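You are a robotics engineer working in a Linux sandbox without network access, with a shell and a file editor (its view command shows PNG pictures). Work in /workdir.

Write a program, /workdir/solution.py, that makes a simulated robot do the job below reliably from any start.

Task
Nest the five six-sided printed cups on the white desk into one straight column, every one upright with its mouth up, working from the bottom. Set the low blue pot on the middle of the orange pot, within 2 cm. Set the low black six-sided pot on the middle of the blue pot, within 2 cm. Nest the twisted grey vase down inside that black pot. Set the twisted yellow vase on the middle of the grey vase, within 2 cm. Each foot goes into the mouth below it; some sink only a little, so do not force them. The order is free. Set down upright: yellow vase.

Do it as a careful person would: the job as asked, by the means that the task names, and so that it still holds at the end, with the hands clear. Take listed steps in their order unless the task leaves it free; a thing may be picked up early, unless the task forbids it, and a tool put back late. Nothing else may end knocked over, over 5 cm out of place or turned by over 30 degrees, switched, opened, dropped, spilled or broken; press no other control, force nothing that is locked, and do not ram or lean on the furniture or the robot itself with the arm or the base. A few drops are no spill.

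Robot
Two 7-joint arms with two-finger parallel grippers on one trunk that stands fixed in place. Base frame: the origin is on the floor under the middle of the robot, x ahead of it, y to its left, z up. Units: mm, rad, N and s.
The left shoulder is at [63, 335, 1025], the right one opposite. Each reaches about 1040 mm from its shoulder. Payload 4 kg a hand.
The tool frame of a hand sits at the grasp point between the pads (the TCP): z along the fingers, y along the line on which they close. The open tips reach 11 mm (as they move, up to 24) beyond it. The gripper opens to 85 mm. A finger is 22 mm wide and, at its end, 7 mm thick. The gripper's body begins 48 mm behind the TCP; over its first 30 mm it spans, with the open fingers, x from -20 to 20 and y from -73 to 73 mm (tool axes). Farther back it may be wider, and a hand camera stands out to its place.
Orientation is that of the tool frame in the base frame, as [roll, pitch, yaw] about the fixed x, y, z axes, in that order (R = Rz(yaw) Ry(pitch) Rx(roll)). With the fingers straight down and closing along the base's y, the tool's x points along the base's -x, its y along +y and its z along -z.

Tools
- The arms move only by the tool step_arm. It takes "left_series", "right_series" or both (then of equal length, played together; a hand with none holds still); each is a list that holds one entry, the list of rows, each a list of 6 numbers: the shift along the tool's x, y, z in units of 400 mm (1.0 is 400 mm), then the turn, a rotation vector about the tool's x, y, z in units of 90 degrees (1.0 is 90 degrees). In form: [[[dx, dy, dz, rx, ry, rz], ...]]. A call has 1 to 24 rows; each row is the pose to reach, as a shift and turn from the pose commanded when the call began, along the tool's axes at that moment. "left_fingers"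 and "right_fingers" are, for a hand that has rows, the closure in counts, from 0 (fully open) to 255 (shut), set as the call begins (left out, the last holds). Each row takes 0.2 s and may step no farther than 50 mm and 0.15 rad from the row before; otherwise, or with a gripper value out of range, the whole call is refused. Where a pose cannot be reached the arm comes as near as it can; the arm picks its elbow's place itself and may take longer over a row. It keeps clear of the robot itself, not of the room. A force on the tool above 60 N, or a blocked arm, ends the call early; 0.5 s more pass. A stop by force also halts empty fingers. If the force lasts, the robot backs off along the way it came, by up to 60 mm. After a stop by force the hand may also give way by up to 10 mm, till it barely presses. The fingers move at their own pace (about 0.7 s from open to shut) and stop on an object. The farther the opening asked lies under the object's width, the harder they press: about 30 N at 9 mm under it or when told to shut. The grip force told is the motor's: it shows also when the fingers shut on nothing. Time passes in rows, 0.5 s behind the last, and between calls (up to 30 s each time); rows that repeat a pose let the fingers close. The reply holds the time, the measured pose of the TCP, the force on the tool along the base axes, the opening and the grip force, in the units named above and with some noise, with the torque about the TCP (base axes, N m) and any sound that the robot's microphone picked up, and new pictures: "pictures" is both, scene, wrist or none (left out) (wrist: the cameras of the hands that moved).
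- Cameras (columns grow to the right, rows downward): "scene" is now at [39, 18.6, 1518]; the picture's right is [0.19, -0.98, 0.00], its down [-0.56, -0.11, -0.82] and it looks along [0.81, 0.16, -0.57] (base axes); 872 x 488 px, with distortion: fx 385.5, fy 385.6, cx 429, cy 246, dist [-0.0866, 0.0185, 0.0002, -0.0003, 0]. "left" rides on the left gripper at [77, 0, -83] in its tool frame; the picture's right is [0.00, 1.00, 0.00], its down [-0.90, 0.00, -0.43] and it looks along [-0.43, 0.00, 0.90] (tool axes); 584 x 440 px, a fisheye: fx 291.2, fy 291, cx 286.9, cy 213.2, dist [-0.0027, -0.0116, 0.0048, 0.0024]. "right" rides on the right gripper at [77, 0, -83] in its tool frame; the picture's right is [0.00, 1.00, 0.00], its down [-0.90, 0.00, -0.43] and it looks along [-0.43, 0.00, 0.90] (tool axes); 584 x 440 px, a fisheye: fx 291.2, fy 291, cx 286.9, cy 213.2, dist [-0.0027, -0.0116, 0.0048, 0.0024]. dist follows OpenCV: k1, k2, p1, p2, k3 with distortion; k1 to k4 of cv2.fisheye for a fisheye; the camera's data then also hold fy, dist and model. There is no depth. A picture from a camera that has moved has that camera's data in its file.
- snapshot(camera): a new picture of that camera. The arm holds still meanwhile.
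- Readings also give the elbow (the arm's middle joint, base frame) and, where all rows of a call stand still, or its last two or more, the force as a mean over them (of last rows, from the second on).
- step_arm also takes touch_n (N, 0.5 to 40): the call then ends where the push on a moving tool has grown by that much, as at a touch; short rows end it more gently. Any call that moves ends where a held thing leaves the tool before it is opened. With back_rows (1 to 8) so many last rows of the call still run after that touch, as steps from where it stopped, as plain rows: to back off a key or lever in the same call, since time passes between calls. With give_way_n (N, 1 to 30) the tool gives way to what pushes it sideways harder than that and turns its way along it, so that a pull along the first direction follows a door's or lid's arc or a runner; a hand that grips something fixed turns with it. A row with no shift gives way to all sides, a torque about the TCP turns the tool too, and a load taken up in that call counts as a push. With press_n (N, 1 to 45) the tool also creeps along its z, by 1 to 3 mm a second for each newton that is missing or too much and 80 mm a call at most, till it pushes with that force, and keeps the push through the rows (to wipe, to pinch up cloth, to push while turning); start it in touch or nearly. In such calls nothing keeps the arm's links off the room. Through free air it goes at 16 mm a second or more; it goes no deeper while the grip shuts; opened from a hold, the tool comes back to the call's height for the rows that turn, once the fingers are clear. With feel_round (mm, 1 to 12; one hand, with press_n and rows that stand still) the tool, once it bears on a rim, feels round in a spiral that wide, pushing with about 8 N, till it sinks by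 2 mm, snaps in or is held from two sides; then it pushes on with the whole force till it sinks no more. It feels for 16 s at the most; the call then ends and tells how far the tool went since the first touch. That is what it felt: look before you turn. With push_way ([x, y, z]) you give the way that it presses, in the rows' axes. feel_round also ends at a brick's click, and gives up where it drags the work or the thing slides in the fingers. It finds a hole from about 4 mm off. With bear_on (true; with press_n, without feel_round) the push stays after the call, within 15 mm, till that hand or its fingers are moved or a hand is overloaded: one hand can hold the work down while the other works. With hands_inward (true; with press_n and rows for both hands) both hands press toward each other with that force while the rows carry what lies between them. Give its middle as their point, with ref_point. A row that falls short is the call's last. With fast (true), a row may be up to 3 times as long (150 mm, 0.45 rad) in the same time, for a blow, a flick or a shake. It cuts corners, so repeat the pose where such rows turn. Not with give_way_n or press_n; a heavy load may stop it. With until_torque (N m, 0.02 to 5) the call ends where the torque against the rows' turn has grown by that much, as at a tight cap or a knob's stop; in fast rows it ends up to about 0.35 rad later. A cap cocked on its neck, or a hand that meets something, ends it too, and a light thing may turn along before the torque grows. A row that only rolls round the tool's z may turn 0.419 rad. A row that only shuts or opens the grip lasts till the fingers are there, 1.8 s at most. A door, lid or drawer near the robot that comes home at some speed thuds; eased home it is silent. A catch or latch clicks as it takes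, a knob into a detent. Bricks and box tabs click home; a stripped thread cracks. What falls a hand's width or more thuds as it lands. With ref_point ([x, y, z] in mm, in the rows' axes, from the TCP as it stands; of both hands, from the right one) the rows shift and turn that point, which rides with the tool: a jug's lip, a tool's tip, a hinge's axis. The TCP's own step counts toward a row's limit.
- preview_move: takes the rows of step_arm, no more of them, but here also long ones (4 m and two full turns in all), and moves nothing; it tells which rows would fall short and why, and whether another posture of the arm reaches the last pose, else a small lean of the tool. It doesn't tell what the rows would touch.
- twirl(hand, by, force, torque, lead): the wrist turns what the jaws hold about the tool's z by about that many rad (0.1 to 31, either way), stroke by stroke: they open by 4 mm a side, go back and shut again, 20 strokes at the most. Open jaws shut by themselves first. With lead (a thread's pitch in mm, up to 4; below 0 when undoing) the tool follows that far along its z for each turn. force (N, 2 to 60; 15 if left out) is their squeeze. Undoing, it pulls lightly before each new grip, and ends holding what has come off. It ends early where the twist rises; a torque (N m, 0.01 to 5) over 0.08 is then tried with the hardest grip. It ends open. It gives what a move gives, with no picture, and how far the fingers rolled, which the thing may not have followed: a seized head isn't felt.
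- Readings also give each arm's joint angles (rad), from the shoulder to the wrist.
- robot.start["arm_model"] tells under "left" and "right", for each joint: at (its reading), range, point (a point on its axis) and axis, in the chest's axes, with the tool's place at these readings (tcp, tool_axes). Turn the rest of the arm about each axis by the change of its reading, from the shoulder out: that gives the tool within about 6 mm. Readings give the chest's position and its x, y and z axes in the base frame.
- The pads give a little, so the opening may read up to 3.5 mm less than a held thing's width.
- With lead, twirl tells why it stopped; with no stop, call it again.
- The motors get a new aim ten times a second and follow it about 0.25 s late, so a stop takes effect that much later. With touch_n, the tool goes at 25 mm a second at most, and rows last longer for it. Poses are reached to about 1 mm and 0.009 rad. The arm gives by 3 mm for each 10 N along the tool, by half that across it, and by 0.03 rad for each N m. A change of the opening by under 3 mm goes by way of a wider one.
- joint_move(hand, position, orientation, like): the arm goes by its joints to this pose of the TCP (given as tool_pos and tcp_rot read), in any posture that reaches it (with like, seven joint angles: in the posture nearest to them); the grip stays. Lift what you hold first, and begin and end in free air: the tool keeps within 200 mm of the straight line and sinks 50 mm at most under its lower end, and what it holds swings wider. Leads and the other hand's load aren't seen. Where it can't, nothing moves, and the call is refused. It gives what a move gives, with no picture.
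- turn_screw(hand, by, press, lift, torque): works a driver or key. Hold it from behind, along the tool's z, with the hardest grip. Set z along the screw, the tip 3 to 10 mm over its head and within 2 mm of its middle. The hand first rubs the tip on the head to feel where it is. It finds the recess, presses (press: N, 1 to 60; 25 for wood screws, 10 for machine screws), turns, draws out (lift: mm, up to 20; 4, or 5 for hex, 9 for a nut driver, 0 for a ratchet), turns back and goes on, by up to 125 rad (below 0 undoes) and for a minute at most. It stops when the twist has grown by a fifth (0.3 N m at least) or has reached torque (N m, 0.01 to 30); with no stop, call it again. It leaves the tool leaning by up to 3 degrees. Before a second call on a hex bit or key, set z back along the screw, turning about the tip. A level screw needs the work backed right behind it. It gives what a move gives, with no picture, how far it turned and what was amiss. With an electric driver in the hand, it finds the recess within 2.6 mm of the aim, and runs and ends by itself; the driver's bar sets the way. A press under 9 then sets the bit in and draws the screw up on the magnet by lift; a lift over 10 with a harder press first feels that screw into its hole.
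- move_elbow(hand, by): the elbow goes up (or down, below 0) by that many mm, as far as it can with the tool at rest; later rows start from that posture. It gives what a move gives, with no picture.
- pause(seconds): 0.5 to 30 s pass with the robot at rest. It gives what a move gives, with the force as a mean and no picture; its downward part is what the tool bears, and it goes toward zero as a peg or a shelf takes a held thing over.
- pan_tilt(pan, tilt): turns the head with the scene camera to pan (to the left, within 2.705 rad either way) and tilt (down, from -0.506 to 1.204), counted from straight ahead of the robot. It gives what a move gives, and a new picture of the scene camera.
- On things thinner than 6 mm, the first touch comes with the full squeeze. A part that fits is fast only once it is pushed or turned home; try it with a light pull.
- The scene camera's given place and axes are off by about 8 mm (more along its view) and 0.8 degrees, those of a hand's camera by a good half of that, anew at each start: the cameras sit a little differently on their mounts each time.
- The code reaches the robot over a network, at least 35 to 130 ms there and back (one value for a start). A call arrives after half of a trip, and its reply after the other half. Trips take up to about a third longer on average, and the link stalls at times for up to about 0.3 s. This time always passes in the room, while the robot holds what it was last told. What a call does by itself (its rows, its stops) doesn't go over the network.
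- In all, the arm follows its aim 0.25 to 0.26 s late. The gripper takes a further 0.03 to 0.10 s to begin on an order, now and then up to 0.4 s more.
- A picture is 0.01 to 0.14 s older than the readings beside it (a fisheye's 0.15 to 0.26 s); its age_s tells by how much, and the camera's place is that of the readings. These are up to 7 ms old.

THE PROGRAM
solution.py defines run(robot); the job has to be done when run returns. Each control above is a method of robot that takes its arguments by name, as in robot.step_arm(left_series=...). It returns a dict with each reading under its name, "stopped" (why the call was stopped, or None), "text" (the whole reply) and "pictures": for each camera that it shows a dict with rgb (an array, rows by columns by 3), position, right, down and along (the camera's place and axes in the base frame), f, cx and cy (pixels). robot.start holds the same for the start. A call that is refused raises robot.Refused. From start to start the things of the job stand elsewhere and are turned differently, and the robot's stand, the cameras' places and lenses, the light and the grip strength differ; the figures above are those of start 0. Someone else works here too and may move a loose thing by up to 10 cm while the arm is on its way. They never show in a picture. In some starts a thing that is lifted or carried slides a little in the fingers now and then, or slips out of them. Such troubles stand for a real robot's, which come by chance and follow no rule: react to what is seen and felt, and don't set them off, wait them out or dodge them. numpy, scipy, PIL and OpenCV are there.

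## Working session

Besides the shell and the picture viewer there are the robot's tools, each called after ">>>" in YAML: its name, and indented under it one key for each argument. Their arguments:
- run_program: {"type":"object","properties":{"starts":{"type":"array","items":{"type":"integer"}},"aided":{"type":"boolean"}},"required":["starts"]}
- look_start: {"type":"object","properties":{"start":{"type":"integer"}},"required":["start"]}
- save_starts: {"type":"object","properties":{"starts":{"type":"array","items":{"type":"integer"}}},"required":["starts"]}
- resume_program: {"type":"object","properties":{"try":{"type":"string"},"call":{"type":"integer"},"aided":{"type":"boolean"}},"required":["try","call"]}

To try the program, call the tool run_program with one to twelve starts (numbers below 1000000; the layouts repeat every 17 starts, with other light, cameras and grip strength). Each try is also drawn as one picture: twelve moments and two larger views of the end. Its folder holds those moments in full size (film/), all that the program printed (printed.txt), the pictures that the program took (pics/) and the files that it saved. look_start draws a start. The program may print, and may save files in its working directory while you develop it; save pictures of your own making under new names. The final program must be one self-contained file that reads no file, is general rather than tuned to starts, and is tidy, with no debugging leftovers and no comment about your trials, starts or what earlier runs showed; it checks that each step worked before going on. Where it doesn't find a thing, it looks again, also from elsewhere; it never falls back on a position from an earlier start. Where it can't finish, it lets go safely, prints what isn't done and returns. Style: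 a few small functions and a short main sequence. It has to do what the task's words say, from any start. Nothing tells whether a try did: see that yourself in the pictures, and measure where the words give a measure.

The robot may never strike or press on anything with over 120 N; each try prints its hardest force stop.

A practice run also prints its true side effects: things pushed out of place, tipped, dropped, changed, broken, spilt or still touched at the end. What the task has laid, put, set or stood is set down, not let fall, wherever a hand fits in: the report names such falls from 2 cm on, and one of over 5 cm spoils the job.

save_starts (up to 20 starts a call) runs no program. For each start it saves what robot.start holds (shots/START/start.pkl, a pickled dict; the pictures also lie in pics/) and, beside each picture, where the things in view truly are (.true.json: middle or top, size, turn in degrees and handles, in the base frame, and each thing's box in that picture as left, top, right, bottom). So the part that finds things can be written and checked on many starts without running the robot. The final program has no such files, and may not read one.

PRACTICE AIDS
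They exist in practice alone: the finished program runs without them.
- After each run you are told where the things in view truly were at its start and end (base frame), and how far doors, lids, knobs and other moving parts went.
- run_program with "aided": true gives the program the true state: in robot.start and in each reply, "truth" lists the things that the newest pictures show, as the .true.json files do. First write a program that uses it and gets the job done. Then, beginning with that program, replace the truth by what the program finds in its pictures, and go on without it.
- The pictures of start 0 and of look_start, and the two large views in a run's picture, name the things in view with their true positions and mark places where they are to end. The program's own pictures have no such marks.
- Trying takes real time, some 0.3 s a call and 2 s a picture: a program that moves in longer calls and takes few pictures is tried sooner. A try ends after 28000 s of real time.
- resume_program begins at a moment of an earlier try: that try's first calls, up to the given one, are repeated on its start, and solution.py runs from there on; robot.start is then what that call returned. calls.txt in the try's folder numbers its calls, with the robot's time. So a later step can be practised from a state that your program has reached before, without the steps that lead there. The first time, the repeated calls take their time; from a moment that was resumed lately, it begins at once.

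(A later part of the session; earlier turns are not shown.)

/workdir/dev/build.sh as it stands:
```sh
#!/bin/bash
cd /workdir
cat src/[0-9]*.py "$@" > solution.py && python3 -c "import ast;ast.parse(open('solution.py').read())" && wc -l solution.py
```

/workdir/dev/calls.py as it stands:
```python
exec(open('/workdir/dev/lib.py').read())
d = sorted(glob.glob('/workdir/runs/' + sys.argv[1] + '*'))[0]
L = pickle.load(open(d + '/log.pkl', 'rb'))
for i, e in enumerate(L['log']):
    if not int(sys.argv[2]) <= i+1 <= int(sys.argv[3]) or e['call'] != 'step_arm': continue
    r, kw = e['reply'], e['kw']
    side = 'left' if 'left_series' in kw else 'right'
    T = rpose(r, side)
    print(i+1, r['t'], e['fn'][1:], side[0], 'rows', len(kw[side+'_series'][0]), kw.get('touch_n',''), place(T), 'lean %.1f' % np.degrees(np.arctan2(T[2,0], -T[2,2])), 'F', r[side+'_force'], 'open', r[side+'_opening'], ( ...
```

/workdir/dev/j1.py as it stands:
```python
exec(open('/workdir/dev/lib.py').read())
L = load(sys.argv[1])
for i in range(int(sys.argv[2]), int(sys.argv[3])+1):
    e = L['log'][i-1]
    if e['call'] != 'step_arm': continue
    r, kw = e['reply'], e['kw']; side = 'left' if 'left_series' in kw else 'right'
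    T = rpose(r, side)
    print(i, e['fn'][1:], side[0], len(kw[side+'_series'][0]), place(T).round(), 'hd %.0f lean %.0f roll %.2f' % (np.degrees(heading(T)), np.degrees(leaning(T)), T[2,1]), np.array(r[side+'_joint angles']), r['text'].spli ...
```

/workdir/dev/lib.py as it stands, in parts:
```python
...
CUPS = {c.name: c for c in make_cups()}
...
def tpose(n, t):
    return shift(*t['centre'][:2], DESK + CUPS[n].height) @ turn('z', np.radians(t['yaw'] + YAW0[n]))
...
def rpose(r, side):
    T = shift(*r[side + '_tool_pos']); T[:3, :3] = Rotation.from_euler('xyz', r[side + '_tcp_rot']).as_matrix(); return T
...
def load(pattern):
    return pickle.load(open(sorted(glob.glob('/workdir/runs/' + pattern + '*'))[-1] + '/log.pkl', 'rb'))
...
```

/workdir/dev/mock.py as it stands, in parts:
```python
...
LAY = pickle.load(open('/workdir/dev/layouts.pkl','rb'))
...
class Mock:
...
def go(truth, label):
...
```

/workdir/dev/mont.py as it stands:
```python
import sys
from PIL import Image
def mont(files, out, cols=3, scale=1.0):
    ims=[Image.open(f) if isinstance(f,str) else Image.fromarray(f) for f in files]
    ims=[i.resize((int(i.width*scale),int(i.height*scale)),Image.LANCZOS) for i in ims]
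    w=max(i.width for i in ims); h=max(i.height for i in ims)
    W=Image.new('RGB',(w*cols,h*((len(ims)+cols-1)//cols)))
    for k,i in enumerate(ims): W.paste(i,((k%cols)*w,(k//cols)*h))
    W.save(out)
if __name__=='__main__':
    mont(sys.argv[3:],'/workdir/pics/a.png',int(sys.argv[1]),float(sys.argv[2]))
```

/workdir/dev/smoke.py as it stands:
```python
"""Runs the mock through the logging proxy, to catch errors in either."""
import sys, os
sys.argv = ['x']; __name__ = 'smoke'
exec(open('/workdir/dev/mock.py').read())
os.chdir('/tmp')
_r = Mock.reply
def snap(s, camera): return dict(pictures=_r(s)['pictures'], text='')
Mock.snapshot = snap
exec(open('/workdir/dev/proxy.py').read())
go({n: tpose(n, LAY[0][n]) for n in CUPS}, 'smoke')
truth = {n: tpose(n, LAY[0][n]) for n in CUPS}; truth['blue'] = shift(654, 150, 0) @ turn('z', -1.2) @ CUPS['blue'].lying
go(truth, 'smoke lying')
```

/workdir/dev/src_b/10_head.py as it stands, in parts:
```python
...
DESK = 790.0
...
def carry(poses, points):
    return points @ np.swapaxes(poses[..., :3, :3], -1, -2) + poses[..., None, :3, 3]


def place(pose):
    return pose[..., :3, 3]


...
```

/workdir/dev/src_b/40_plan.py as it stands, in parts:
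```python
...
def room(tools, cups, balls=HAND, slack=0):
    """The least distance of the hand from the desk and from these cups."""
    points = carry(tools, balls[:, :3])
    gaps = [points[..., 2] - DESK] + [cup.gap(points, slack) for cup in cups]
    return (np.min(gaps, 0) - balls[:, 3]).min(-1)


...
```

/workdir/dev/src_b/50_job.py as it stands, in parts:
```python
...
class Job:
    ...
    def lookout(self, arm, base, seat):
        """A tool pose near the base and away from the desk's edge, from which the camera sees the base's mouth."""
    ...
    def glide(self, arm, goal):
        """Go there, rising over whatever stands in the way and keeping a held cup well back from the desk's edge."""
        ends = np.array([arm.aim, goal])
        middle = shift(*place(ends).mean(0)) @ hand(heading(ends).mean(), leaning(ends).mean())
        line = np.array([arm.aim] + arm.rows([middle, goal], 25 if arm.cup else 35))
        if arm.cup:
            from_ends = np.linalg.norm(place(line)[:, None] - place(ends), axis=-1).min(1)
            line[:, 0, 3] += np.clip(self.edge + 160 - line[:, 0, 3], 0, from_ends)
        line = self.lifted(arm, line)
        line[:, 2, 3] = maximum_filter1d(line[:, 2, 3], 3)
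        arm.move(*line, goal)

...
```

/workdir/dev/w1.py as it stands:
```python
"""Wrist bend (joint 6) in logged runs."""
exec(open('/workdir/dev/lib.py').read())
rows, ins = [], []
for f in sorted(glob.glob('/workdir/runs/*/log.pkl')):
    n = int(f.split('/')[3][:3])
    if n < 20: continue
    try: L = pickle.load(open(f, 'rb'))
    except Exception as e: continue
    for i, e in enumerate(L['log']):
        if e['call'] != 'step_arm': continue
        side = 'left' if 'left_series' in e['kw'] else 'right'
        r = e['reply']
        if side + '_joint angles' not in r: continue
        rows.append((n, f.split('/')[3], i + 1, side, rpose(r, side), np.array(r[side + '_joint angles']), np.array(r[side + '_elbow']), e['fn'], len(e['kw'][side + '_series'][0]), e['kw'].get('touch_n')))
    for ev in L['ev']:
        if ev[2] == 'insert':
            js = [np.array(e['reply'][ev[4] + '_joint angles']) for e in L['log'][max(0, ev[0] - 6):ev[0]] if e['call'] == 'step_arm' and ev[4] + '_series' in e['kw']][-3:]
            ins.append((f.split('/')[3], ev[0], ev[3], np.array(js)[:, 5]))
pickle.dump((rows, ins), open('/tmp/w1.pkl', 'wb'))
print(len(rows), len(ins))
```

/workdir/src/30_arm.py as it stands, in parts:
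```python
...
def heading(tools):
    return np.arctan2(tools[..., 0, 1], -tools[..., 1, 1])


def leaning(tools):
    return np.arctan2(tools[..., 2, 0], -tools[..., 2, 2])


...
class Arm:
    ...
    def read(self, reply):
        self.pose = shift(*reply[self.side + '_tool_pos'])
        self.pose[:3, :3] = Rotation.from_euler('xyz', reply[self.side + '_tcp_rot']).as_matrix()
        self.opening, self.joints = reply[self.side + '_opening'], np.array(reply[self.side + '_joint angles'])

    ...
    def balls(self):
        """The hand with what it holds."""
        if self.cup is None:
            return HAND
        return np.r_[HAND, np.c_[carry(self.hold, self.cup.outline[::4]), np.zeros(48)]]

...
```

View /workdir/runs/039_start518/film.png

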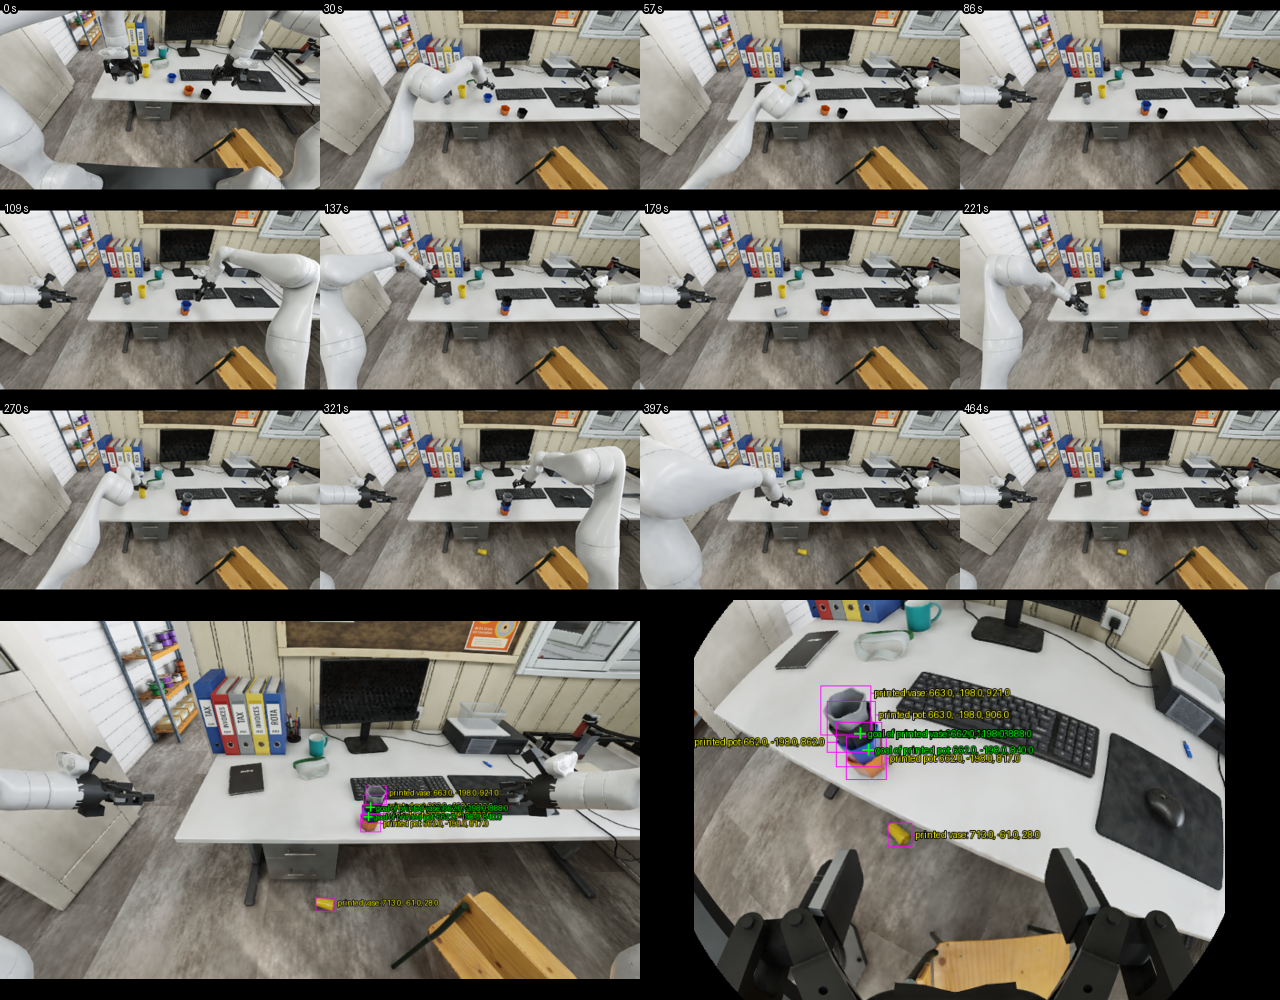

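```bash
cd /workdir && cat > dev/m4.py <<'E'
"""Height of the carried cup's foot along the planned carry to the lookout."""
__name__ = 'x'
exec(open('/workdir/dev/mock.py').read())
EDGE = [580, 630, 585, 540, 578, 590, 645, 580, 585, 640, 635, 525, 578, 532, 637, 543, 583]
C = []
_sa = Mock.step_arm
def sa(s, **kw):
    k = 'left' if 'left_series' in kw else 'right'
    fr = [sys._getframe(j).f_code.co_name for j in range(1, 7)]
    if k in s.held and 'bring' in fr:
        P = carry(s.T[k], np.array(kw[k + '_series'][0])[:, :3] * 400); n, H = s.held[k]
        foot = P[:, 2] + (s.T[k] @ H)[2, 3] - s.T[k][2, 3] - CUPS[n].height - DESK
        C.append((i, n, foot, P[:, 0] - EDGE[i]))
    return _sa(s, **kw)
Mock.step_arm = sa
import io, contextlib
for i in range(17):
    front_edge = lambda v: EDGE[i]
    with contextlib.redirect_stdout(io.StringIO()): assert go({n: tpose(n, LAY[i][n]) for n in CUPS}, str(i))
for n in ('blue', 'black', 'grey', 'yellow'):
    f = [c[2] for c in C if c[1] == n]
    print(n, 'rows %.1f' % np.mean([len(x) for x in f]), 'mean foot %.0f' % np.concatenate(f).mean(), 'share under 75: %.2f' % (np.concatenate(f) < 75).mean(), 'end %.0f' % np.mean([x[-1] for x in f]))
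if len(sys.argv) > 1:
    for c in C:
        if c[1] in ('grey', 'yellow'): print(c[0], c[1], c[2].round().astype(int))
E
python3 dev/m4.py; cp src/50_job.py /tmp/50_job_before.py; python3 - <<'E'
from dev.sub import sub
sub('src/50_job.py',
("""            line[:, 0, 3] += np.clip(self.edge + 160 - line[:, 0, 3], 0, from_ends)
""", """            line[:, 0, 3] += np.clip(self.edge + 160 - line[:, 0, 3], 0, from_ends)
            spare = np.minimum(room(line, [], arm.balls()) - 50, line[:, 2, 3] - ends[:, 2, 3].min())
            line[:, 2, 3] -= np.clip(spare, 0, from_ends)
"""),
("rising over whatever stands in the way and keeping a held cup well back from the desk's edge.", "over whatever stands in the way, keeping a held cup low and well back from the desk's edge."))
E
python3 dev/m4.py v
```

```text
blue rows 9.9 mean foot 78 share under 75: 0.58 end 74
black rows 13.0 mean foot 95 share under 75: 0.26 end 117
grey rows 15.8 mean foot 119 share under 75: 0.18 end 162
yellow rows 14.1 mean foot 148 share under 75: 0.10 end 187
blue rows 9.9 mean foot 76 share under 75: 0.67 end 74
black rows 13.3 mean foot 85 share under 75: 0.43 end 117
grey rows 16.9 mean foot 102 share under 75: 0.42 end 162
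yellow rows 14.8 mean foot 134 share under 75: 0.25 end 187
0 grey [ 49  50  50  50  50  50  85 120 120 120 120 120 121 141 161 162 162 162 162]
0 yellow [ 70 100 110 110 135 160 183 184 186 187 187 187 187]
1 grey [ 48  50  50  50  50  50  50  50  50  50  50  50  72 102 132 162 162 162 162]
1 yellow [ 60  60  90 120 150 180 190 190 190 190 190 190 190 189 189 187 187 187]
2 grey [ 50  50  50  50  50  82 102 122 142 162 162 162 162]
2 yellow [ 50  50  50  50  50  70  90 106 113 150 187 187 187 187]
3 grey [ 50  50  50  50  56  89 121 127 144 162 162 162 162]
3 yellow [ 80 100 110 110 110 113 113 125 156 187 187 187 187]
4 grey [ 48  50  50  50  50  50  50  50  50  50  50  50  69 100 130 161 162 162 162 162]
4 yellow [ 60  80 115 150 180 190 190 190 190 190 190 190 187 187]
5 grey [ 50  50  50  50  50  50  50  50  60  77  94 111 128 145 162 162 162 162]
5 yellow [ 50  60  80 100 110 135 160 160 160 181 187 187 187 187]
6 grey [ 50  50  50  50  85 120 120 128 128 128 162 162 162 162]
6 yellow [ 50  50  50  50  75 113 150 187 187 187 187]
7 grey [ 50  50  50  85 120 120 120 120 120 126 128 160 162 162 162 162]
7 yellow [ 50  50  50  50  72 110 149 187 187 187 187]
8 grey [ 48  50  50  50  60  60  60  60  60  60  50  50  71 101 131 162 162 162 162]
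8 yellow [ 50  50  50  50  50  50  50  50  78  96 114 133 151 169 187 187 187 187]
9 grey [ 50  60  70  95 120 120 120 122 155 158 162 162 162 162]
9 yellow [ 77 115 152 190 190 190 190 190 190 190 190 190 190 192 192 192 187 187]
10 grey [ 50  50  50  50  50  50  50  50  67  99 130 146 162 162 162 162]
10 yellow [ 50  50  60  93 127 160 190 190 190 190 190 190 189 189 187 187 187]
11 grey [ 48  84 120 120 120 120 120 120 120 120 120 120 120  96  73 102 132 162 162 162 162 162]
11 yellow [ 50  50  50  50  50  50  50  50  76 102 117 150 182 187 187 187 187]
12 grey [ 46  50  50  50  50  50  50  50  50  50  50  50  50  50  50  50  73 103 132 162 162 162 162 162]
12 yellow [ 50  50  50  50  50  50  50  50  76  94 113 131 150 169 187 187 187 187 187]
13 grey [ 50  50  50  50  50  50  51  70  88 106 125 143 162 162 162 162]
13 yellow [ 50  50  50  50  50  50  77 114 150 169 187 187 187 187]
14 grey [ 70  70  70  90 101 105 132 158 162 162 162 162]
14 yellow [ 50  50  50  60  80 100 101 116 152 187 187 187 187]
15 grey [ 50  60  90 120 120 120 120 120 120 122 125 128 145 162 162 162 162]
15 yellow [ 50  50  50  60  79  98 111 148 184 187 187 187 187]
16 grey [ 50  50  50  50  50  60  60  90 120 127 128 160 162 162 162 162]
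16 yellow [ 75 110 145 180 190 190 190 190 190 190 189 188 187 187]
```

```bash
cd /workdir && python3 - <<'E'
exec(open('/workdir/dev/lib.py').read())
L = load('039_start518')
for i, e in enumerate(L['log']):
    r = e['reply']
    if not 92 <= i <= 108 or 'left_tool_pos' not in r or e['call'] == 'snapshot': continue
    T = rpose(r, 'left')
    print(i+1, r['t'], e['call'], e['fn'], len(e['kw'].get('left_series', [[]])[0]), place(T).round(), 'hd %.0f lean %.0f roll %.2f' % (np.degrees(heading(T)), np.degrees(leaning(T)), T[2,1]), np.array(r['left_joint angles']), [l for l in r['text'].split('\n') if 'reach' in l])
print([i+1 for i, e in enumerate(L['log']) if 'left_joint angles' in e['reply'] and abs(e['reply']['left_joint angles'][6]) > 2.8])
for e in L['ev']:
    if e[2] in ('refused',): print(e)
E
python3 dev/w1.py; python3 - <<'E'
import pickle, numpy as np
rows, ins = pickle.load(open('/tmp/w1.pkl','rb'))
I = [i for i in ins if i[0].startswith('039')]
print(np.percentile([i[3].min() for i in I], [0,10,50,90]).round(2), sum('FAILED' in i[2] for i in I), len(I))
E
python3 dev/ev.py 039 insert | grep INSERT | awk '{print $4,$5,$6,$7,$8,$9,$10,$11,$12}' | sort | column -c 200
```

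```text
93 202.6 step_arm ['call', 'play', 'fingers'] 3 [659. 241. 856.] hd -51 lean -15 roll -0.00 [ 0.43  1.07  0.59  0.82 -0.33  1.52  0.87] []
94 204.2 step_arm ['call', 'play', 'move'] 5 [660. 240. 906.] hd -51 lean -15 roll -0.00 [ 0.41  1.03  0.59  0.73 -0.3   1.64  0.87] []
96 208.0 step_arm ['call', 'play', 'move'] 13 [ 501.  448. 1101.] hd -26 lean 52 roll -0.01 [-0.18  0.09  0.67  1.99 -1.1   1.09  1.85] []
97 209.1 pan_tilt ['call', 'survey', 'g'] 0 [ 502.  448. 1101.] hd -26 lean 52 roll -0.01 [-0.18  0.1   0.67  1.99 -1.09  1.09  1.85] []
100 215.3 step_arm ['call', 'play', 'move'] 11 [643. 274. 992.] hd -66 lean 35 roll 0.00 [-0.    0.61  0.35  1.4  -0.87  1.23  1.78] []
102 217.8 step_arm ['call', 'play', 'move'] 7 [659. 240. 925.] hd -67 lean 35 roll -0.00 [ 0.04  0.7   0.32  1.46 -0.95  1.08  1.86] []
104 221.5 step_arm ['call', 'play', '<genexpr>'] 13 [660. 241. 867.] hd -67 lean 35 roll 0.01 [ 0.03  0.79  0.29  1.5  -1.01  1.01  1.97] []
106 223.5 step_arm ['call', 'play', 'fingers'] 3 [660. 241. 867.] hd -67 lean 35 roll 0.00 [ 0.03  0.79  0.29  1.5  -1.01  1.01  1.97] []
107 224.9 step_arm ['call', 'play', 'move'] 4 [660. 241. 906.] hd -67 lean 35 roll 0.00 [ 0.04  0.73  0.3   1.47 -0.96  1.06  1.89] []
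109 230.3 step_arm ['call', 'play', 'move'] 19 [ 707.  -97. 1033.] hd -63 lean 35 roll 0.00 [ 0.6   0.85  0.46  0.81 -0.83  1.14  0.94] []
[84, 86, 88, 89]
4392 174
[0.13 0.32 0.54 0.9 ] 1 36bash: column: command not found
```

```bash
cd /workdir && python3 dev/j1.py 039_start518 76 92; python3 dev/ev.py 039 | grep -E "INSERT|==" | cut -c1-110; python3 dev/ev.py 039_start516 | sed -n 1,48p | cut -c1-130
```

```text
77 ['play', 'move'] r 15 [ 678. -108.  970.] hd 20 lean 29 roll -0.00 [ 0.39  0.56  0.07  1.46 -0.07  0.62  0.05] 
79 ['play', 'move'] r 7 [642.  -5. 969.] hd 20 lean 29 roll -0.00 [ 0.65  0.59  0.16  1.42  0.01  0.65 -0.2 ] 
81 ['play', 'move'] r 17 [ 502. -451. 1103.] hd 26 lean 52 roll 0.00 [-1.05  0.11 -0.28  1.96 -1.02  1.    1.78] 
82 ['play', 'move'] l 13 [606. 210. 929.] hd -61 lean 69 roll -0.00 [-0.77  0.92 -0.7   1.92 -1.33  0.67  2.62] 
84 ['play', 'move'] l 7 [641. 145. 877.] hd -61 lean 69 roll -0.04 [-0.63  1.1  -0.76  1.85 -1.55  0.51  2.9 ] 
86 ['play', '<genexpr>'] l 13 [641. 146. 819.] hd -61 lean 69 roll -0.03 [-0.62  1.24 -0.73  1.83 -1.61  0.52  3.06] 
88 ['play', 'fingers'] l 3 [640. 146. 820.] hd -61 lean 69 roll -0.03 [-0.62  1.24 -0.73  1.83 -1.61  0.52  3.06] 
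89 ['play', 'move'] l 4 [641. 147. 860.] hd -61 lean 69 roll -0.03 [-0.63  1.14 -0.75  1.85 -1.57  0.52  2.95] 
91 ['play', 'move'] l 15 [660. 241. 904.] hd -51 lean -15 roll -0.00 [ 0.41  1.03  0.58  0.73 -0.29  1.64  0.86] 
92 ['play', '<genexpr>'] l 24 [659. 241. 855.] hd -51 lean -15 roll -0.00 [ 0.43  1.07  0.59  0.82 -0.33  1.52  0.87] 
== /workdir/runs/039_start510 100 calls
23 51.5 INSERT blue rel15 right sunk 8.8 off [-0.3 -0.3] F[0.2, -0.2, 0.4] touch
46 93.6 INSERT black rel45 right sunk 10.0 off [0.4 0.9] F[0.1, 0.3, -0.1] touch
70 139.1 INSERT grey rel15 left sunk 53.3 off [-0.3  0.2] F[0.0, 0.1, 0.8] touch
93 181.4 INSERT yellow rel45 right sunk 12.9 off [ 0.2 -0.9] F[0.0, 0.1, 0.5] touch
== /workdir/runs/039_start511 120 calls
23 52.0 INSERT blue rel16 left sunk 9.2 off [0.  0.1] F[-0.8, 0.6, 0.5] touch
60 121.1 INSERT black rel45 right sunk 9.5 off [ 0.4 -0.1] F[0.7, 0.4, 0.1] touch
84 170.6 INSERT grey rel15 left sunk 52.8 off [-0.9  0.4] F[0.6, -0.8, 0.6] touch
113 233.4 INSERT yellow rel45 right sunk 16.3 off [-1.1  0.7] F[0.6, -0.4, 0.5] touch
== /workdir/runs/039_start512 101 calls
23 58.3 INSERT blue rel15 left sunk 8.8 off [ 0.2 -0.1] F[0.1, -0.3, 0.4] touch
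46 98.3 INSERT black rel45 right sunk 10.1 off [0.9 1. ] F[-0.4, 0.1, 0.2] touch
70 144.3 INSERT grey rel45 left sunk 53.6 off [1.6 0.3] F[-0.2, -0.3, 0.4] touch
93 188.7 INSERT yellow rel45 left sunk 15.2 off [ 0.  -0.2] F[-0.7, 0.2, 0.1] touch
== /workdir/runs/039_start513 128 calls
23 54.4 INSERT blue rel15 left sunk 8.9 off [-0.2 -0.8] F[0.4, 0.1, 0.2] touch
46 97.1 INSERT black FAILED rel14 right sunk 0.8 off [0.5 0.4] F[0.7, 0.5, 0.2] touch
53 111.5 INSERT black rel15 right sunk 10.0 off [ 0.3 -0.3] F[0.0, 0.5, -0.1] touch
98 200.2 INSERT grey rel49 left sunk 50.1 off [-1.   0.7] F[0.3, 0.8, -0.4] touch
121 245.0 INSERT yellow rel45 left sunk 23.0 off [-0.1  0.2] F[0.1, -0.7, 0.0] touch
== /workdir/runs/039_start514 113 calls
23 57.0 INSERT blue rel45 left sunk 9.1 off [ 0.  -0.1] F[-0.3, -0.7, 0.3] touch
46 98.1 INSERT black rel44 right sunk 9.5 off [ 0.1 -0.6] F[0.2, 0.9, 0.5] touch
78 160.9 INSERT grey rel46 left sunk 52.3 off [ 1.6 -0.9] F[-0.1, 0.2, 0.6] touch
101 204.6 INSERT yellow rel15 right sunk 14.9 off [-0.   0.2] F[0.5, 0.3, 1.1] touch
== /workdir/runs/039_start515 110 calls
24 58.6 INSERT blue rel45 left sunk 8.7 off [ 0.7 -0.3] F[1.2, -0.6, 0.4] touch
55 117.4 INSERT black rel45 right sunk 10.0 off [ 0.2 -0.4] F[-1.0, -0.9, 0.5] touch
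79 163.4 INSERT grey rel15 left sunk 52.5 off [-0. -0.] F[0.0, 0.3, 0.5] touch
102 205.6 INSERT yellow rel45 right sunk 14.8 off [-0.1 -0.4] F[-0.1, 0.7, 0.3] touch
== /workdir/runs/039_start516 131 calls
38 100.7 INSERT blue rel45 right sunk 9.7 off [-1.4 -1.2] F[-1.1, 0.5, -0.2] touch
62 149.4 INSERT black rel14 right sunk 10.1 off [ 0.4 -0.7] F[-0.4, 0.6, 1.7] touch
91 209.8 INSERT grey rel45 left sunk 50.7 off [0.2 0.4] F[-0.1, -0.8, 0.9] touch
119 262.7 INSERT yellow rel15 left sunk 15.2 off [-0.9 -0.9] F[0.1, 0.6, 1.1] touch
== /workdir/runs/039_start517 101 calls
23 49.2 INSERT blue rel15 left sunk 9.1 off [0.1 0.2] F[-0.5, 1.1, 1.3] touch
47 95.3 INSERT black rel15 left sunk 10.2 off [-0.2 -0.3] F[-0.2, -0.8, 0.4] touch
71 138.7 INSERT grey rel15 left sunk 52.5 off [ 0.3 -0.3] F[-1.2, 0.1, 1.0] touch
94 180.2 INSERT yellow rel45 left sunk 14.3 off [-0.2 -0.2] F[0.0, -0.9, 0.8] touch
== /workdir/runs/039_start518 242 calls
31 76.0 INSERT blue rel45 left sunk 9.3 off [ 0.2 -0.5] F[-0.8, -0.1, 0.8] touch
54 120.1 INSERT black rel15 right sunk 9.5 off [-0.   0.5] F[0.9, 0.3, -0.1] touch
116 245.4 INSERT grey rel45 left sunk 53.2 off [ 1.  -0.4] F[-1.0, 0.5, 0.5] touch
== /workdir/runs/039_start516 131 calls
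7 13.9 survey col 0 ora[891, -11, 845] blu[709, 129, 845] bla[714, -261, 845] gre[792, 273, 868] yel[858, 95, 896]
9 33.0 check blue s0.63 d[-8.1  6.5 -0.7] tilt3.4 err [-1.7  1.5 -0.3] tt0
11 35.8 check blue s0.67 d[  5.7 -64.6   0.8] tilt0.3 err [-3.8 32.   0.4] tt0
11 35.8 trouble the blue cup has moved
16 48.6 survey col 1 ora[891, -11, 845] blu[706, 71, 845] bla[714, -261, 845] gre[792, 273, 868] yel[858, 95, 896]
18 59.0 check blue s0.66 d[  3.9 -32.4  -1.7] tilt0.3 err [-0.  -0.7 -1.3] tt0
18 59.0 trouble the blue cup has moved
22 64.9 survey col 1 ora[891, -11, 845] blu[710, 38, 843] bla[714, -261, 845] gre[792, 273, 868] yel[858, 95, 896]
24 76.3 check blue s0.72 d[0.3 1.1 0.1] tilt0.4 err [ 0.5  0.7 -1.1] tt0
26 78.6 check blue s0.86 d[-1.3  0.3  0.6] tilt0.3 err [-0.9  1.  -0.5] tt0
28 82.4 check blue s0.90 d[ 0.1 -0.3  1.3] tilt0.4 err [-0.7  0.6  0.8] tt0
31 85.9 see_held blue s0.88 d[-0.5 -1.9  0.1] tilt0.4 err [-0.6  0.  -0.1] tt0
33 89.2 see_held blue s0.80 d[ 0.   0.1 -0.2] tilt0.2 err [-1.3  0.8  0.3] tt0
33 89.2 bring orange s0.72 d[-1.1 -1.5 -0. ] tilt0.0 err [-0.4 -0.   0.3] tt0
35 93.0 see_held blue s0.92 d[-0.1 -0.2  0.1] tilt11.9 err [-0.8 -0.7  0.3] tt12
38 100.7 see_held blue s0.72 d[-0.   0.1 -0.2] tilt0.0 err [-0.8 -0.2  0.4] tt0
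38 100.7 INSERT blue rel45 right sunk 9.7 off [-1.4 -1.2] F[-1.1, 0.5, -0.2] touch
41 104.3 release blue s0.77 d[ 0.2  0.  -0.6] tilt0.4 err [-0.8 -0.1 -0.2] tt0
46 117.0 survey col 2 ora[894, -19, 845] blu[888, -14, 889] bla[714, -261, 845] gre[792, 273, 868] yel[858, 95, 896]
48 124.5 check black s0.62 d[-0.3 -1.7 -1.9] tilt0.2 err [-0.6 -0.7 -1.6] tt0
50 127.4 check black s0.91 d[-0.  -0.4  1.6] tilt0.5 err [-0.6 -0.9  0.1] tt0
52 131.1 check black s0.93 d[0.3 0.2 0.6] tilt0.3 err [-0.4 -0.8  0.7] tt0
55 134.6 see_held black s0.94 d[-2.3  0.7 -0.3] tilt0.3 err [-0.8 -0.5  0.4] tt0
57 138.8 see_held black s0.66 d[ 0.3  0.1 -0.3] tilt0.5 err [-0.5 -0.5 -0.6] tt0
57 138.8 bring blue s0.72 d[-0.3  0.8 -0. ] tilt0.4 err [-1.   0.7 -0.2] tt0
59 141.8 see_held black s0.87 d[-0.1  0.   0. ] tilt12.2 err [-0.8  0.  -0.8] tt12
62 149.4 see_held black s0.62 d[ 0.2  0.1 -0.1] tilt0.1 err [-0.6 -0.1 -0.6] tt0
62 149.4 INSERT black rel14 right sunk 10.1 off [ 0.4 -0.7] F[-0.4, 0.6, 1.7] touch
65 152.9 release black s0.65 d[ 0.1  0.2 -0.9] tilt0.2 err [-0.5  0.2 -1.5] tt0
73 171.3 survey col 3 ora[894, -19, 845] blu[894, -19, 889] bla[889, -13, 933] gre[792, 273, 868] yel[858, 95, 896]
76 182.1 check grey s0.79 d[-8.4  5.4  0.5] tilt1.1 err [1.3 1.8 0.5] tt0
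78 184.4 check grey s0.83 d[-0.9 -1.3 -0.7] tilt1.0 err [ 0.4  0.5 -0.2] tt0
80 188.0 check grey s0.82 d[-0.5 -0.8  0.6] tilt1.0 err [-0.1 -0.3  0.4] tt0
83 191.3 see_held grey s0.73 d[0.2 0.7 0. ] tilt1.0 err [-0.4  0.   0.4] tt0
85 195.6 see_held grey s0.59 d[-0.   0.2 -0.2] tilt0.6 err [0.3 0.3 0.2] tt1
85 195.6 bring black s0.60 d[ 1.4 -2.7 -0. ] tilt0.2 err [ 1.7 -2.  -1.5] tt0
87 198.8 see_held grey s0.71 d[ 0.  -0.1  0. ] tilt11.9 err [-0.3  0.4  0.2] tt11
91 209.8 see_held grey s0.66 d[-0.  0.  0.] tilt0.1 err [-0.1  0.4  0.1] tt1
91 209.8 INSERT grey rel45 left sunk 50.7 off [0.2 0.4] F[-0.1, -0.8, 0.9] touch
94 213.0 release grey s0.76 d[ 1.1 -0.  -0.1] tilt0.1 err [ 1.   0.2 -0. ] tt1
102 228.0 survey col 4 ora[894, -19, 845] blu[894, -19, 889] bla[894, -19, 933] gre[891, -15, 960] yel[858, 95, 896]
105 237.5 check yellow s0.85 d[-10.9   9.    1.3] tilt0.9 err [ 1.7 -1.4  1.3] tt0
107 239.9 check yellow s0.88 d[-1.   0.8 -1.7] tilt0.9 err [ 0.7 -0.7 -0.4] tt0
109 243.6 check yellow s0.85 d[-0.6  0.9  1.4] tilt1.1 err [0.2 0.2 0.9] tt0
112 246.9 see_held yellow s0.84 d[ 0.  -0.4 -0.3] tilt1.1 err [ 0.3 -0.2  0.2] tt0
114 250.4 see_held yellow s0.82 d[ 0.  -0.  -0.1] tilt0.2 err [0.2 0.7 0.4] tt1
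114 250.4 bring grey s0.64 d[ 2. -3.  0.] tilt0.1 err [ 2.4 -2.3 -0. ] tt1
```

```bash
cd /workdir && python3 dev/calls.py 039_start513 40 56 | cut -c1-220; python3 dev/ev.py 039_start513 | sed -n 10,26p | cut -c1-130; python3 dev/j1.py 039_start513 40 56
```

```text
40 86.7 ['play', 'move'] r rows 13  [ 657.1 -114.2  954. ] lean 16.1 F [-1.3, -0.4, 0.7] open 72.6 
42 90.6 ['play', 'move'] r rows 12  [584.2   2.7 956.1] lean 27.2 F [-0.3, -0.7, 0.1] open 72.6 
44 95.6 ['play', '<genexpr>'] r rows 19 4 [586.7   5.2 933.3] lean 15.1 F [-0.2, 0.1, 0.8] open 72.6 
45 97.1 ['play', '<genexpr>'] r rows 12 3 [586.6   5.2 932.8] lean 15.1 F [0.7, 0.5, 0.2] open 72.6 stopped in row 4 (right hand): the force on the tool changed
47 100.8 ['play', 'move'] r rows 9  [633.3 -72.4 952.3] lean 16.8 F [0.2, -0.3, -0.8] open 72.6 
49 103.8 ['play', 'move'] r rows 9  [584.2   3.  953.6] lean 29.0 F [0.3, -0.2, 0.0] open 72.6 
51 109.0 ['play', '<genexpr>'] r rows 19 4 [587.4   4.4 930. ] lean 15.7 F [-0.2, 0.7, -0.6] open 72.6 
52 111.5 ['play', '<genexpr>'] r rows 12 3 [587.    4.3 923.8] lean 16.5 F [0.0, 0.5, -0.1] open 72.6 stopped in row 10 (right hand): the force on the tool change
54 113.5 ['play', 'fingers'] r rows 3  [587.    4.3 923.8] lean 16.5 F [0.3, 0.1, -0.3] open 85.2 
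55 115.1 ['play', 'move'] r rows 5  [587.7   4.5 974.1] lean 16.5 F [0.6, 0.4, -0.5] open 85.2 
23 54.4 see_held blue s0.84 d[ 0.  -0.   0.1] tilt0.1 err [-0.7 -0.1  1.2] tt0
23 54.4 INSERT blue rel15 left sunk 8.9 off [-0.2 -0.8] F[0.4, 0.1, 0.2] touch
26 58.1 release blue s0.91 d[ 0.1  0.4 -0.1] tilt0.2 err [-0.6  0.3  1. ] tt0
30 63.9 survey col 2 ora[587, 7, 845] blu[585, 5, 890] bla[683, -276, 845] gre[616, 215, 868] yel[714, 61, 896]
32 72.3 check black s0.70 d[-1.4 -1.4  0.8] tilt0.7 err [0.3 0.3 1.1] tt0
34 74.8 check black s0.83 d[-0.5 -0.1  1.2] tilt1.2 err [0.1 0.3 2.3] tt0
36 78.4 check black s0.77 d[-0.2 -0.3 -0.7] tilt0.6 err [-0.4 -0.1  1.6] tt0
39 82.1 see_held black s0.68 d[ 0.1  0.8 -0.3] tilt0.2 err [-1.1 -0.2  0.2] tt0
41 86.7 see_held black s0.71 d[-0.1  0.2  0.4] tilt0.8 err [-0.2  0.4  1.5] tt0
41 86.7 bring blue s0.91 d[ 0.5 -0.6  0. ] tilt0.2 err [-0.1 -0.3  1. ] tt0
43 90.6 see_held black s0.75 d[ 0.1 -0.1  0.2] tilt12.1 err [-0.2 -0.3  2.1] tt11
46 97.1 see_held black s0.75 d[0.3 0.2 2.5] tilt4.9 err [-0.5 -0.4  1. ] tt4
46 97.1 INSERT black FAILED rel14 right sunk 0.8 off [0.5 0.4] F[0.7, 0.5, 0.2] touch
48 100.8 see_held black s0.71 d[-0.3 -0.4 -0.5] tilt0.3 err [-1.1 -0.8  0.9] tt1
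48 100.8 bring blue s0.92 d[-0.1  0.3  0. ] tilt0.2 err [-0.3 -0.   1. ] tt1
50 103.8 see_held black s0.73 d[-0.   0.   0.2] tilt12.6 err [-1.3 -0.6  0.6] tt13
53 111.5 see_held black s0.76 d[0.4 0.  0.1] tilt0.4 err [-0.3 -0.3  0.7] tt0
40 ['play', 'move'] r 13 [ 657. -114.  954.] hd 69 lean 16 roll 0.00 [ 0.23  0.73 -0.01  1.13 -0.25  1.14  1.05] 
42 ['play', 'move'] r 12 [584.   3. 956.] hd 34 lean 27 roll -0.00 [ 0.71  0.52  0.24  1.59 -0.28  0.58  0.27] 
44 ['play', '<genexpr>'] r 19 [587.   5. 933.] hd 34 lean 15 roll 0.00 [ 0.72  0.66  0.28  1.34 -0.23  0.91  0.19] 
45 ['play', '<genexpr>'] r 12 [587.   5. 933.] hd 34 lean 15 roll 0.00 [ 0.72  0.66  0.28  1.34 -0.23  0.91  0.19] 
47 ['play', 'move'] r 9 [633. -72. 952.] hd 69 lean 17 roll 0.08 [ 0.35  0.65  0.02  1.28 -0.23  0.97  1.  ] 
49 ['play', 'move'] r 9 [584.   3. 954.] hd 35 lean 29 roll 0.08 [ 0.81  0.52  0.31  1.64 -0.21  0.51  0.21] 
51 ['play', '<genexpr>'] r 19 [587.   4. 930.] hd 35 lean 16 roll 0.08 [ 0.8   0.66  0.35  1.37 -0.21  0.87  0.2 ] 
52 ['play', '<genexpr>'] r 12 [587.   4. 924.] hd 35 lean 16 roll 0.08 [ 0.8   0.66  0.35  1.4  -0.21  0.83  0.2 ] 
54 ['play', 'fingers'] r 3 [587.   4. 924.] hd 35 lean 16 roll 0.08 [ 0.8   0.66  0.35  1.39 -0.21  0.83  0.2 ] 
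55 ['play', 'move'] r 5 [588.   4. 974.] hd 35 lean 16 roll 0.08 [ 0.8   0.61  0.36  1.3  -0.19  0.96  0.18] 
```

```bash
cd /workdir && python3 dev/smoke.py | tail -2; python3 dev/mock.py lying 8 | cut -c1-150; dev/build.sh dev/proxy.py
```

```text
smoke  OK 53 st703 2s  4
smoke lying  OK 70 st703 2s l:blu t81 L-6>t0 L75 5
0 blue [654. 150.] h-68  OK 70 st703 2s l:blu t81 L-6>t0 L75 5
1 black [ 686. -416.] h91  OK 73 st708 2s r:bla t81 L-6>t0 L75 5
2 grey [ 638. -170.] h-5  OK 66 st712 2s r:gre t84 L-9>t0 L75 5
3 yellow [618. 117.] h15  OK 66 st720 2s l:yel t86 L-11>t0 L75 5
4 blue [664.  25.] h41  OK 66 st720 2s l:blu t81 L-6>t0 L75 5
5 black [ 603. -115.] h122  OK 66 st688 2s r:bla t81 L-6>t0 L75 5
6 grey [ 895. -122.] h-103  OK 66 st704 2s r:gre t84 L69>t0 L-15 5
7 yellow [817. 208.] h-126  OK 70 st715 2s l:yel t86 L71>t0 L-15 5
989 solution.py
```

>>> run_program:
  starts: [518,519,520,521,522,523,524,525,526]
  aided: true

```text
start 518: the program ran to its end; ended at 614 s after 309 calls; force stops 0; side effects: g printed pot tipped; picture: runs/040_start518/film.png
truly, at the start (base frame, mm): printed pot middle [798.0, -82.0, 817.0], turned -33.0 degrees; printed pot middle [661.0, -198.0, 817.0], turned -83.0 degrees; printed pot middle [633.0, -319.0, 817.0], turned -94.0 degrees; printed vase middle [774.0, 246.0, 829.0], turned 65.0 degrees; printed vase middle [848.0, 130.0, 843.0], turned -179.0 degrees
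truly, at the end (base frame, mm): printed pot middle [732.0, -164.0, 824.0], turned 23.0 degrees; printed pot middle [661.0, -198.0, 817.0], turned -83.0 degrees; printed pot middle [633.0, -319.0, 817.0], turned -94.0 degrees; printed vase middle [774.0, 246.0, 829.0], turned 65.0 degrees; printed vase middle [848.0, 130.0, 843.0], turned -179.0 degrees
the left arm stopped: stopped in row 9 (left hand): the held thing left the tool; the commanded pose is now the measured one
the blue cup is out of reach
the blue cup is out of reach
the blue cup is out of reach
the blue cup is out of reach
the blue cup is out of reach
the blue cup is out of reach
the blue cup is out of reach
the blue cup is out of reach
the blue cup is out of reach
the blue cup is out of reach
the blue cup is out of reach
the blue cup is out of reach
the blue cup is out of reach
the blue cup is out of reach
the blue cup is out of reach
the blue cup is out of reach
the blue cup is out of reach
the blue cup is out of reach
the blue cup is out of reach
the blue cup is out of reach
the blue cup is out of reach
the blue cup is out of reach
the blue cup is out of reach
the blue cup is out of reach
not done: the blue cup is not in the column
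not done: the black cup is not in the column
not done: the grey cup is not in the column
not done: the yellow cup is not in the column

start 519: the program ran to its end; ended at 273 s after 140 calls; force stops 0; side effects: none; picture: runs/040_start519/film.png
truly, at the start (base frame, mm): printed pot middle [695.0, 5.0, 817.0], turned 120.0 degrees; printed pot middle [847.0, -125.0, 817.0], turned -18.0 degrees; printed pot middle [742.0, -549.0, 817.0], turned -160.0 degrees; printed vase middle [751.0, 123.0, 829.0], turned -16.0 degrees; printed vase middle [853.0, -4.0, 843.0], turned -144.0 degrees
truly, at the end (base frame, mm): printed pot middle [845.0, -124.0, 862.0], turned 118.0 degrees; printed pot middle [845.0, -125.0, 817.0], turned -17.0 degrees; printed pot middle [845.0, -123.0, 906.0], turned -167.0 degrees; printed vase middle [845.0, -123.0, 921.0], turned 180.0 degrees; printed vase middle [845.0, -122.0, 998.0], turned -128.0 degrees
the right arm stopped: stopped in row 7 (right hand): the held thing left the tool; the commanded pose is now the measured one

start 520: the program ran to its end; ended at 191 s after 100 calls; force stops 0; side effects: none; picture: runs/040_start520/film.png
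truly, at the start (base frame, mm): printed pot middle [697.0, 41.0, 817.0], turned 151.0 degrees; printed pot middle [712.0, -138.0, 817.0], turned 38.0 degrees; printed pot middle [754.0, -337.0, 817.0], turned 10.0 degrees; printed vase middle [807.0, 185.0, 829.0], turned 81.0 degrees; printed vase middle [879.0, -68.0, 843.0], turned 121.0 degrees
truly, at the end (base frame, mm): printed pot middle [711.0, -140.0, 862.0], turned 115.0 degrees; printed pot middle [710.0, -139.0, 817.0], turned 40.0 degrees; printed pot middle [711.0, -141.0, 906.0], turned 40.0 degrees; printed vase middle [712.0, -141.0, 921.0], turned 27.0 degrees; printed vase middle [713.0, -142.0, 998.0], turned 109.0 degrees

start 521: the program ran to its end; ended at 188 s after 100 calls; force stops 0; side effects: none; picture: runs/040_start521/film.png
truly, at the start (base frame, mm): printed pot middle [643.0, 62.0, 817.0], turned -159.0 degrees; printed pot middle [759.0, -72.0, 817.0], turned -26.0 degrees; printed pot middle [642.0, -180.0, 817.0], turned -38.0 degrees; printed vase middle [671.0, 349.0, 829.0], turned -40.0 degrees; printed vase middle [688.0, 227.0, 843.0], turned -76.0 degrees
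truly, at the end (base frame, mm): printed pot middle [759.0, -71.0, 862.0], turned 170.0 degrees; printed pot middle [758.0, -71.0, 817.0], turned -25.0 degrees; printed pot middle [760.0, -70.0, 906.0], turned 5.0 degrees; printed vase middle [760.0, -70.0, 921.0], turned -9.0 degrees; printed vase middle [761.0, -69.0, 998.0], turned -91.0 degrees

start 522: the program ran to its end; ended at 207 s after 106 calls; force stops 0; side effects: none; picture: runs/040_start522/film.png
truly, at the start (base frame, mm): printed pot middle [794.0, -6.0, 817.0], turned -170.0 degrees; printed pot middle [668.0, -163.0, 817.0], turned -176.0 degrees; printed pot middle [686.0, -459.0, 817.0], turned 46.0 degrees; printed vase middle [735.0, 376.0, 829.0], turned -73.0 degrees; printed vase middle [830.0, 156.0, 843.0], turned -118.0 degrees
truly, at the end (base frame, mm): printed pot middle [669.0, -162.0, 862.0], turned 171.0 degrees; printed pot middle [669.0, -162.0, 817.0], turned -174.0 degrees; printed pot middle [670.0, -162.0, 906.0], turned 66.0 degrees; printed vase middle [671.0, -162.0, 921.0], turned -129.0 degrees; printed vase middle [671.0, -161.0, 998.0], turned -120.0 degrees

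start 523: the program ran to its end; ended at 211 s after 109 calls; force stops 0; side effects: none; picture: runs/040_start523/film.png
truly, at the start (base frame, mm): printed pot middle [661.0, 123.0, 817.0], turned 173.0 degrees; printed pot middle [592.0, -66.0, 817.0], turned 113.0 degrees; printed pot middle [660.0, -343.0, 817.0], turned -98.0 degrees; printed vase middle [680.0, 286.0, 829.0], turned -7.0 degrees; printed vase middle [789.0, 112.0, 843.0], turned 145.0 degrees
truly, at the end (base frame, mm): printed pot middle [590.0, -69.0, 862.0], turned 161.0 degrees; printed pot middle [589.0, -70.0, 817.0], turned 116.0 degrees; printed pot middle [591.0, -69.0, 906.0], turned -64.0 degrees; printed vase middle [591.0, -68.0, 921.0], turned -49.0 degrees; printed vase middle [592.0, -68.0, 998.0], turned 123.0 degrees
the blue cup has moved

start 524: the program ran to its end; ended at 198 s after 101 calls; force stops 0; side effects: none; picture: runs/040_start524/film.png
truly, at the start (base frame, mm): printed pot middle [874.0, 134.0, 817.0], turned 30.0 degrees; printed pot middle [701.0, 104.0, 817.0], turned 166.0 degrees; printed pot middle [703.0, -398.0, 817.0], turned 125.0 degrees; printed vase middle [743.0, 269.0, 829.0], turned 139.0 degrees; printed vase middle [888.0, 1.0, 843.0], turned 19.0 degrees
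truly, at the end (base frame, mm): printed pot middle [701.0, 102.0, 862.0], turned -28.0 degrees; printed pot middle [700.0, 102.0, 817.0], turned 167.0 degrees; printed pot middle [702.0, 102.0, 906.0], turned 137.0 degrees; printed vase middle [702.0, 102.0, 921.0], turned 124.0 degrees; printed vase middle [702.0, 102.0, 998.0], turned 55.0 degrees

start 525: the program ran to its end; ended at 188 s after 100 calls; force stops 0; side effects: none; picture: runs/040_start525/film.png
truly, at the start (base frame, mm): printed pot middle [770.0, -31.0, 817.0], turned -3.0 degrees; printed pot middle [627.0, -90.0, 817.0], turned -68.0 degrees; printed pot middle [625.0, -257.0, 817.0], turned -172.0 degrees; printed vase middle [670.0, 263.0, 829.0], turned -72.0 degrees; printed vase middle [710.0, 113.0, 843.0], turned 134.0 degrees
truly, at the end (base frame, mm): printed pot middle [628.0, -90.0, 862.0], turned -22.0 degrees; printed pot middle [628.0, -90.0, 817.0], turned -67.0 degrees; printed pot middle [628.0, -90.0, 906.0], turned -157.0 degrees; printed vase middle [628.0, -90.0, 921.0], turned -110.0 degrees; printed vase middle [629.0, -90.0, 998.0], turned 123.0 degrees

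start 526: the program ran to its end; ended at 205 s after 105 calls; force stops 0; side effects: none; picture: runs/040_start526/film.png
truly, at the start (base frame, mm): printed pot middle [661.0, 36.0, 817.0], turned 130.0 degrees; printed pot middle [783.0, -55.0, 817.0], turned -152.0 degrees; printed pot middle [745.0, -264.0, 817.0], turned -92.0 degrees; printed vase middle [768.0, 271.0, 829.0], turned -99.0 degrees; printed vase middle [815.0, 59.0, 843.0], turned -168.0 degrees
truly, at the end (base frame, mm): printed pot middle [783.0, -55.0, 862.0], turned 135.0 degrees; printed pot middle [782.0, -55.0, 817.0], turned -150.0 degrees; printed pot middle [784.0, -55.0, 906.0], turned -60.0 degrees; printed vase middle [784.0, -55.0, 921.0], turned -73.0 degrees; printed vase middle [785.0, -55.0, 998.0], turned -142.0 degrees
```

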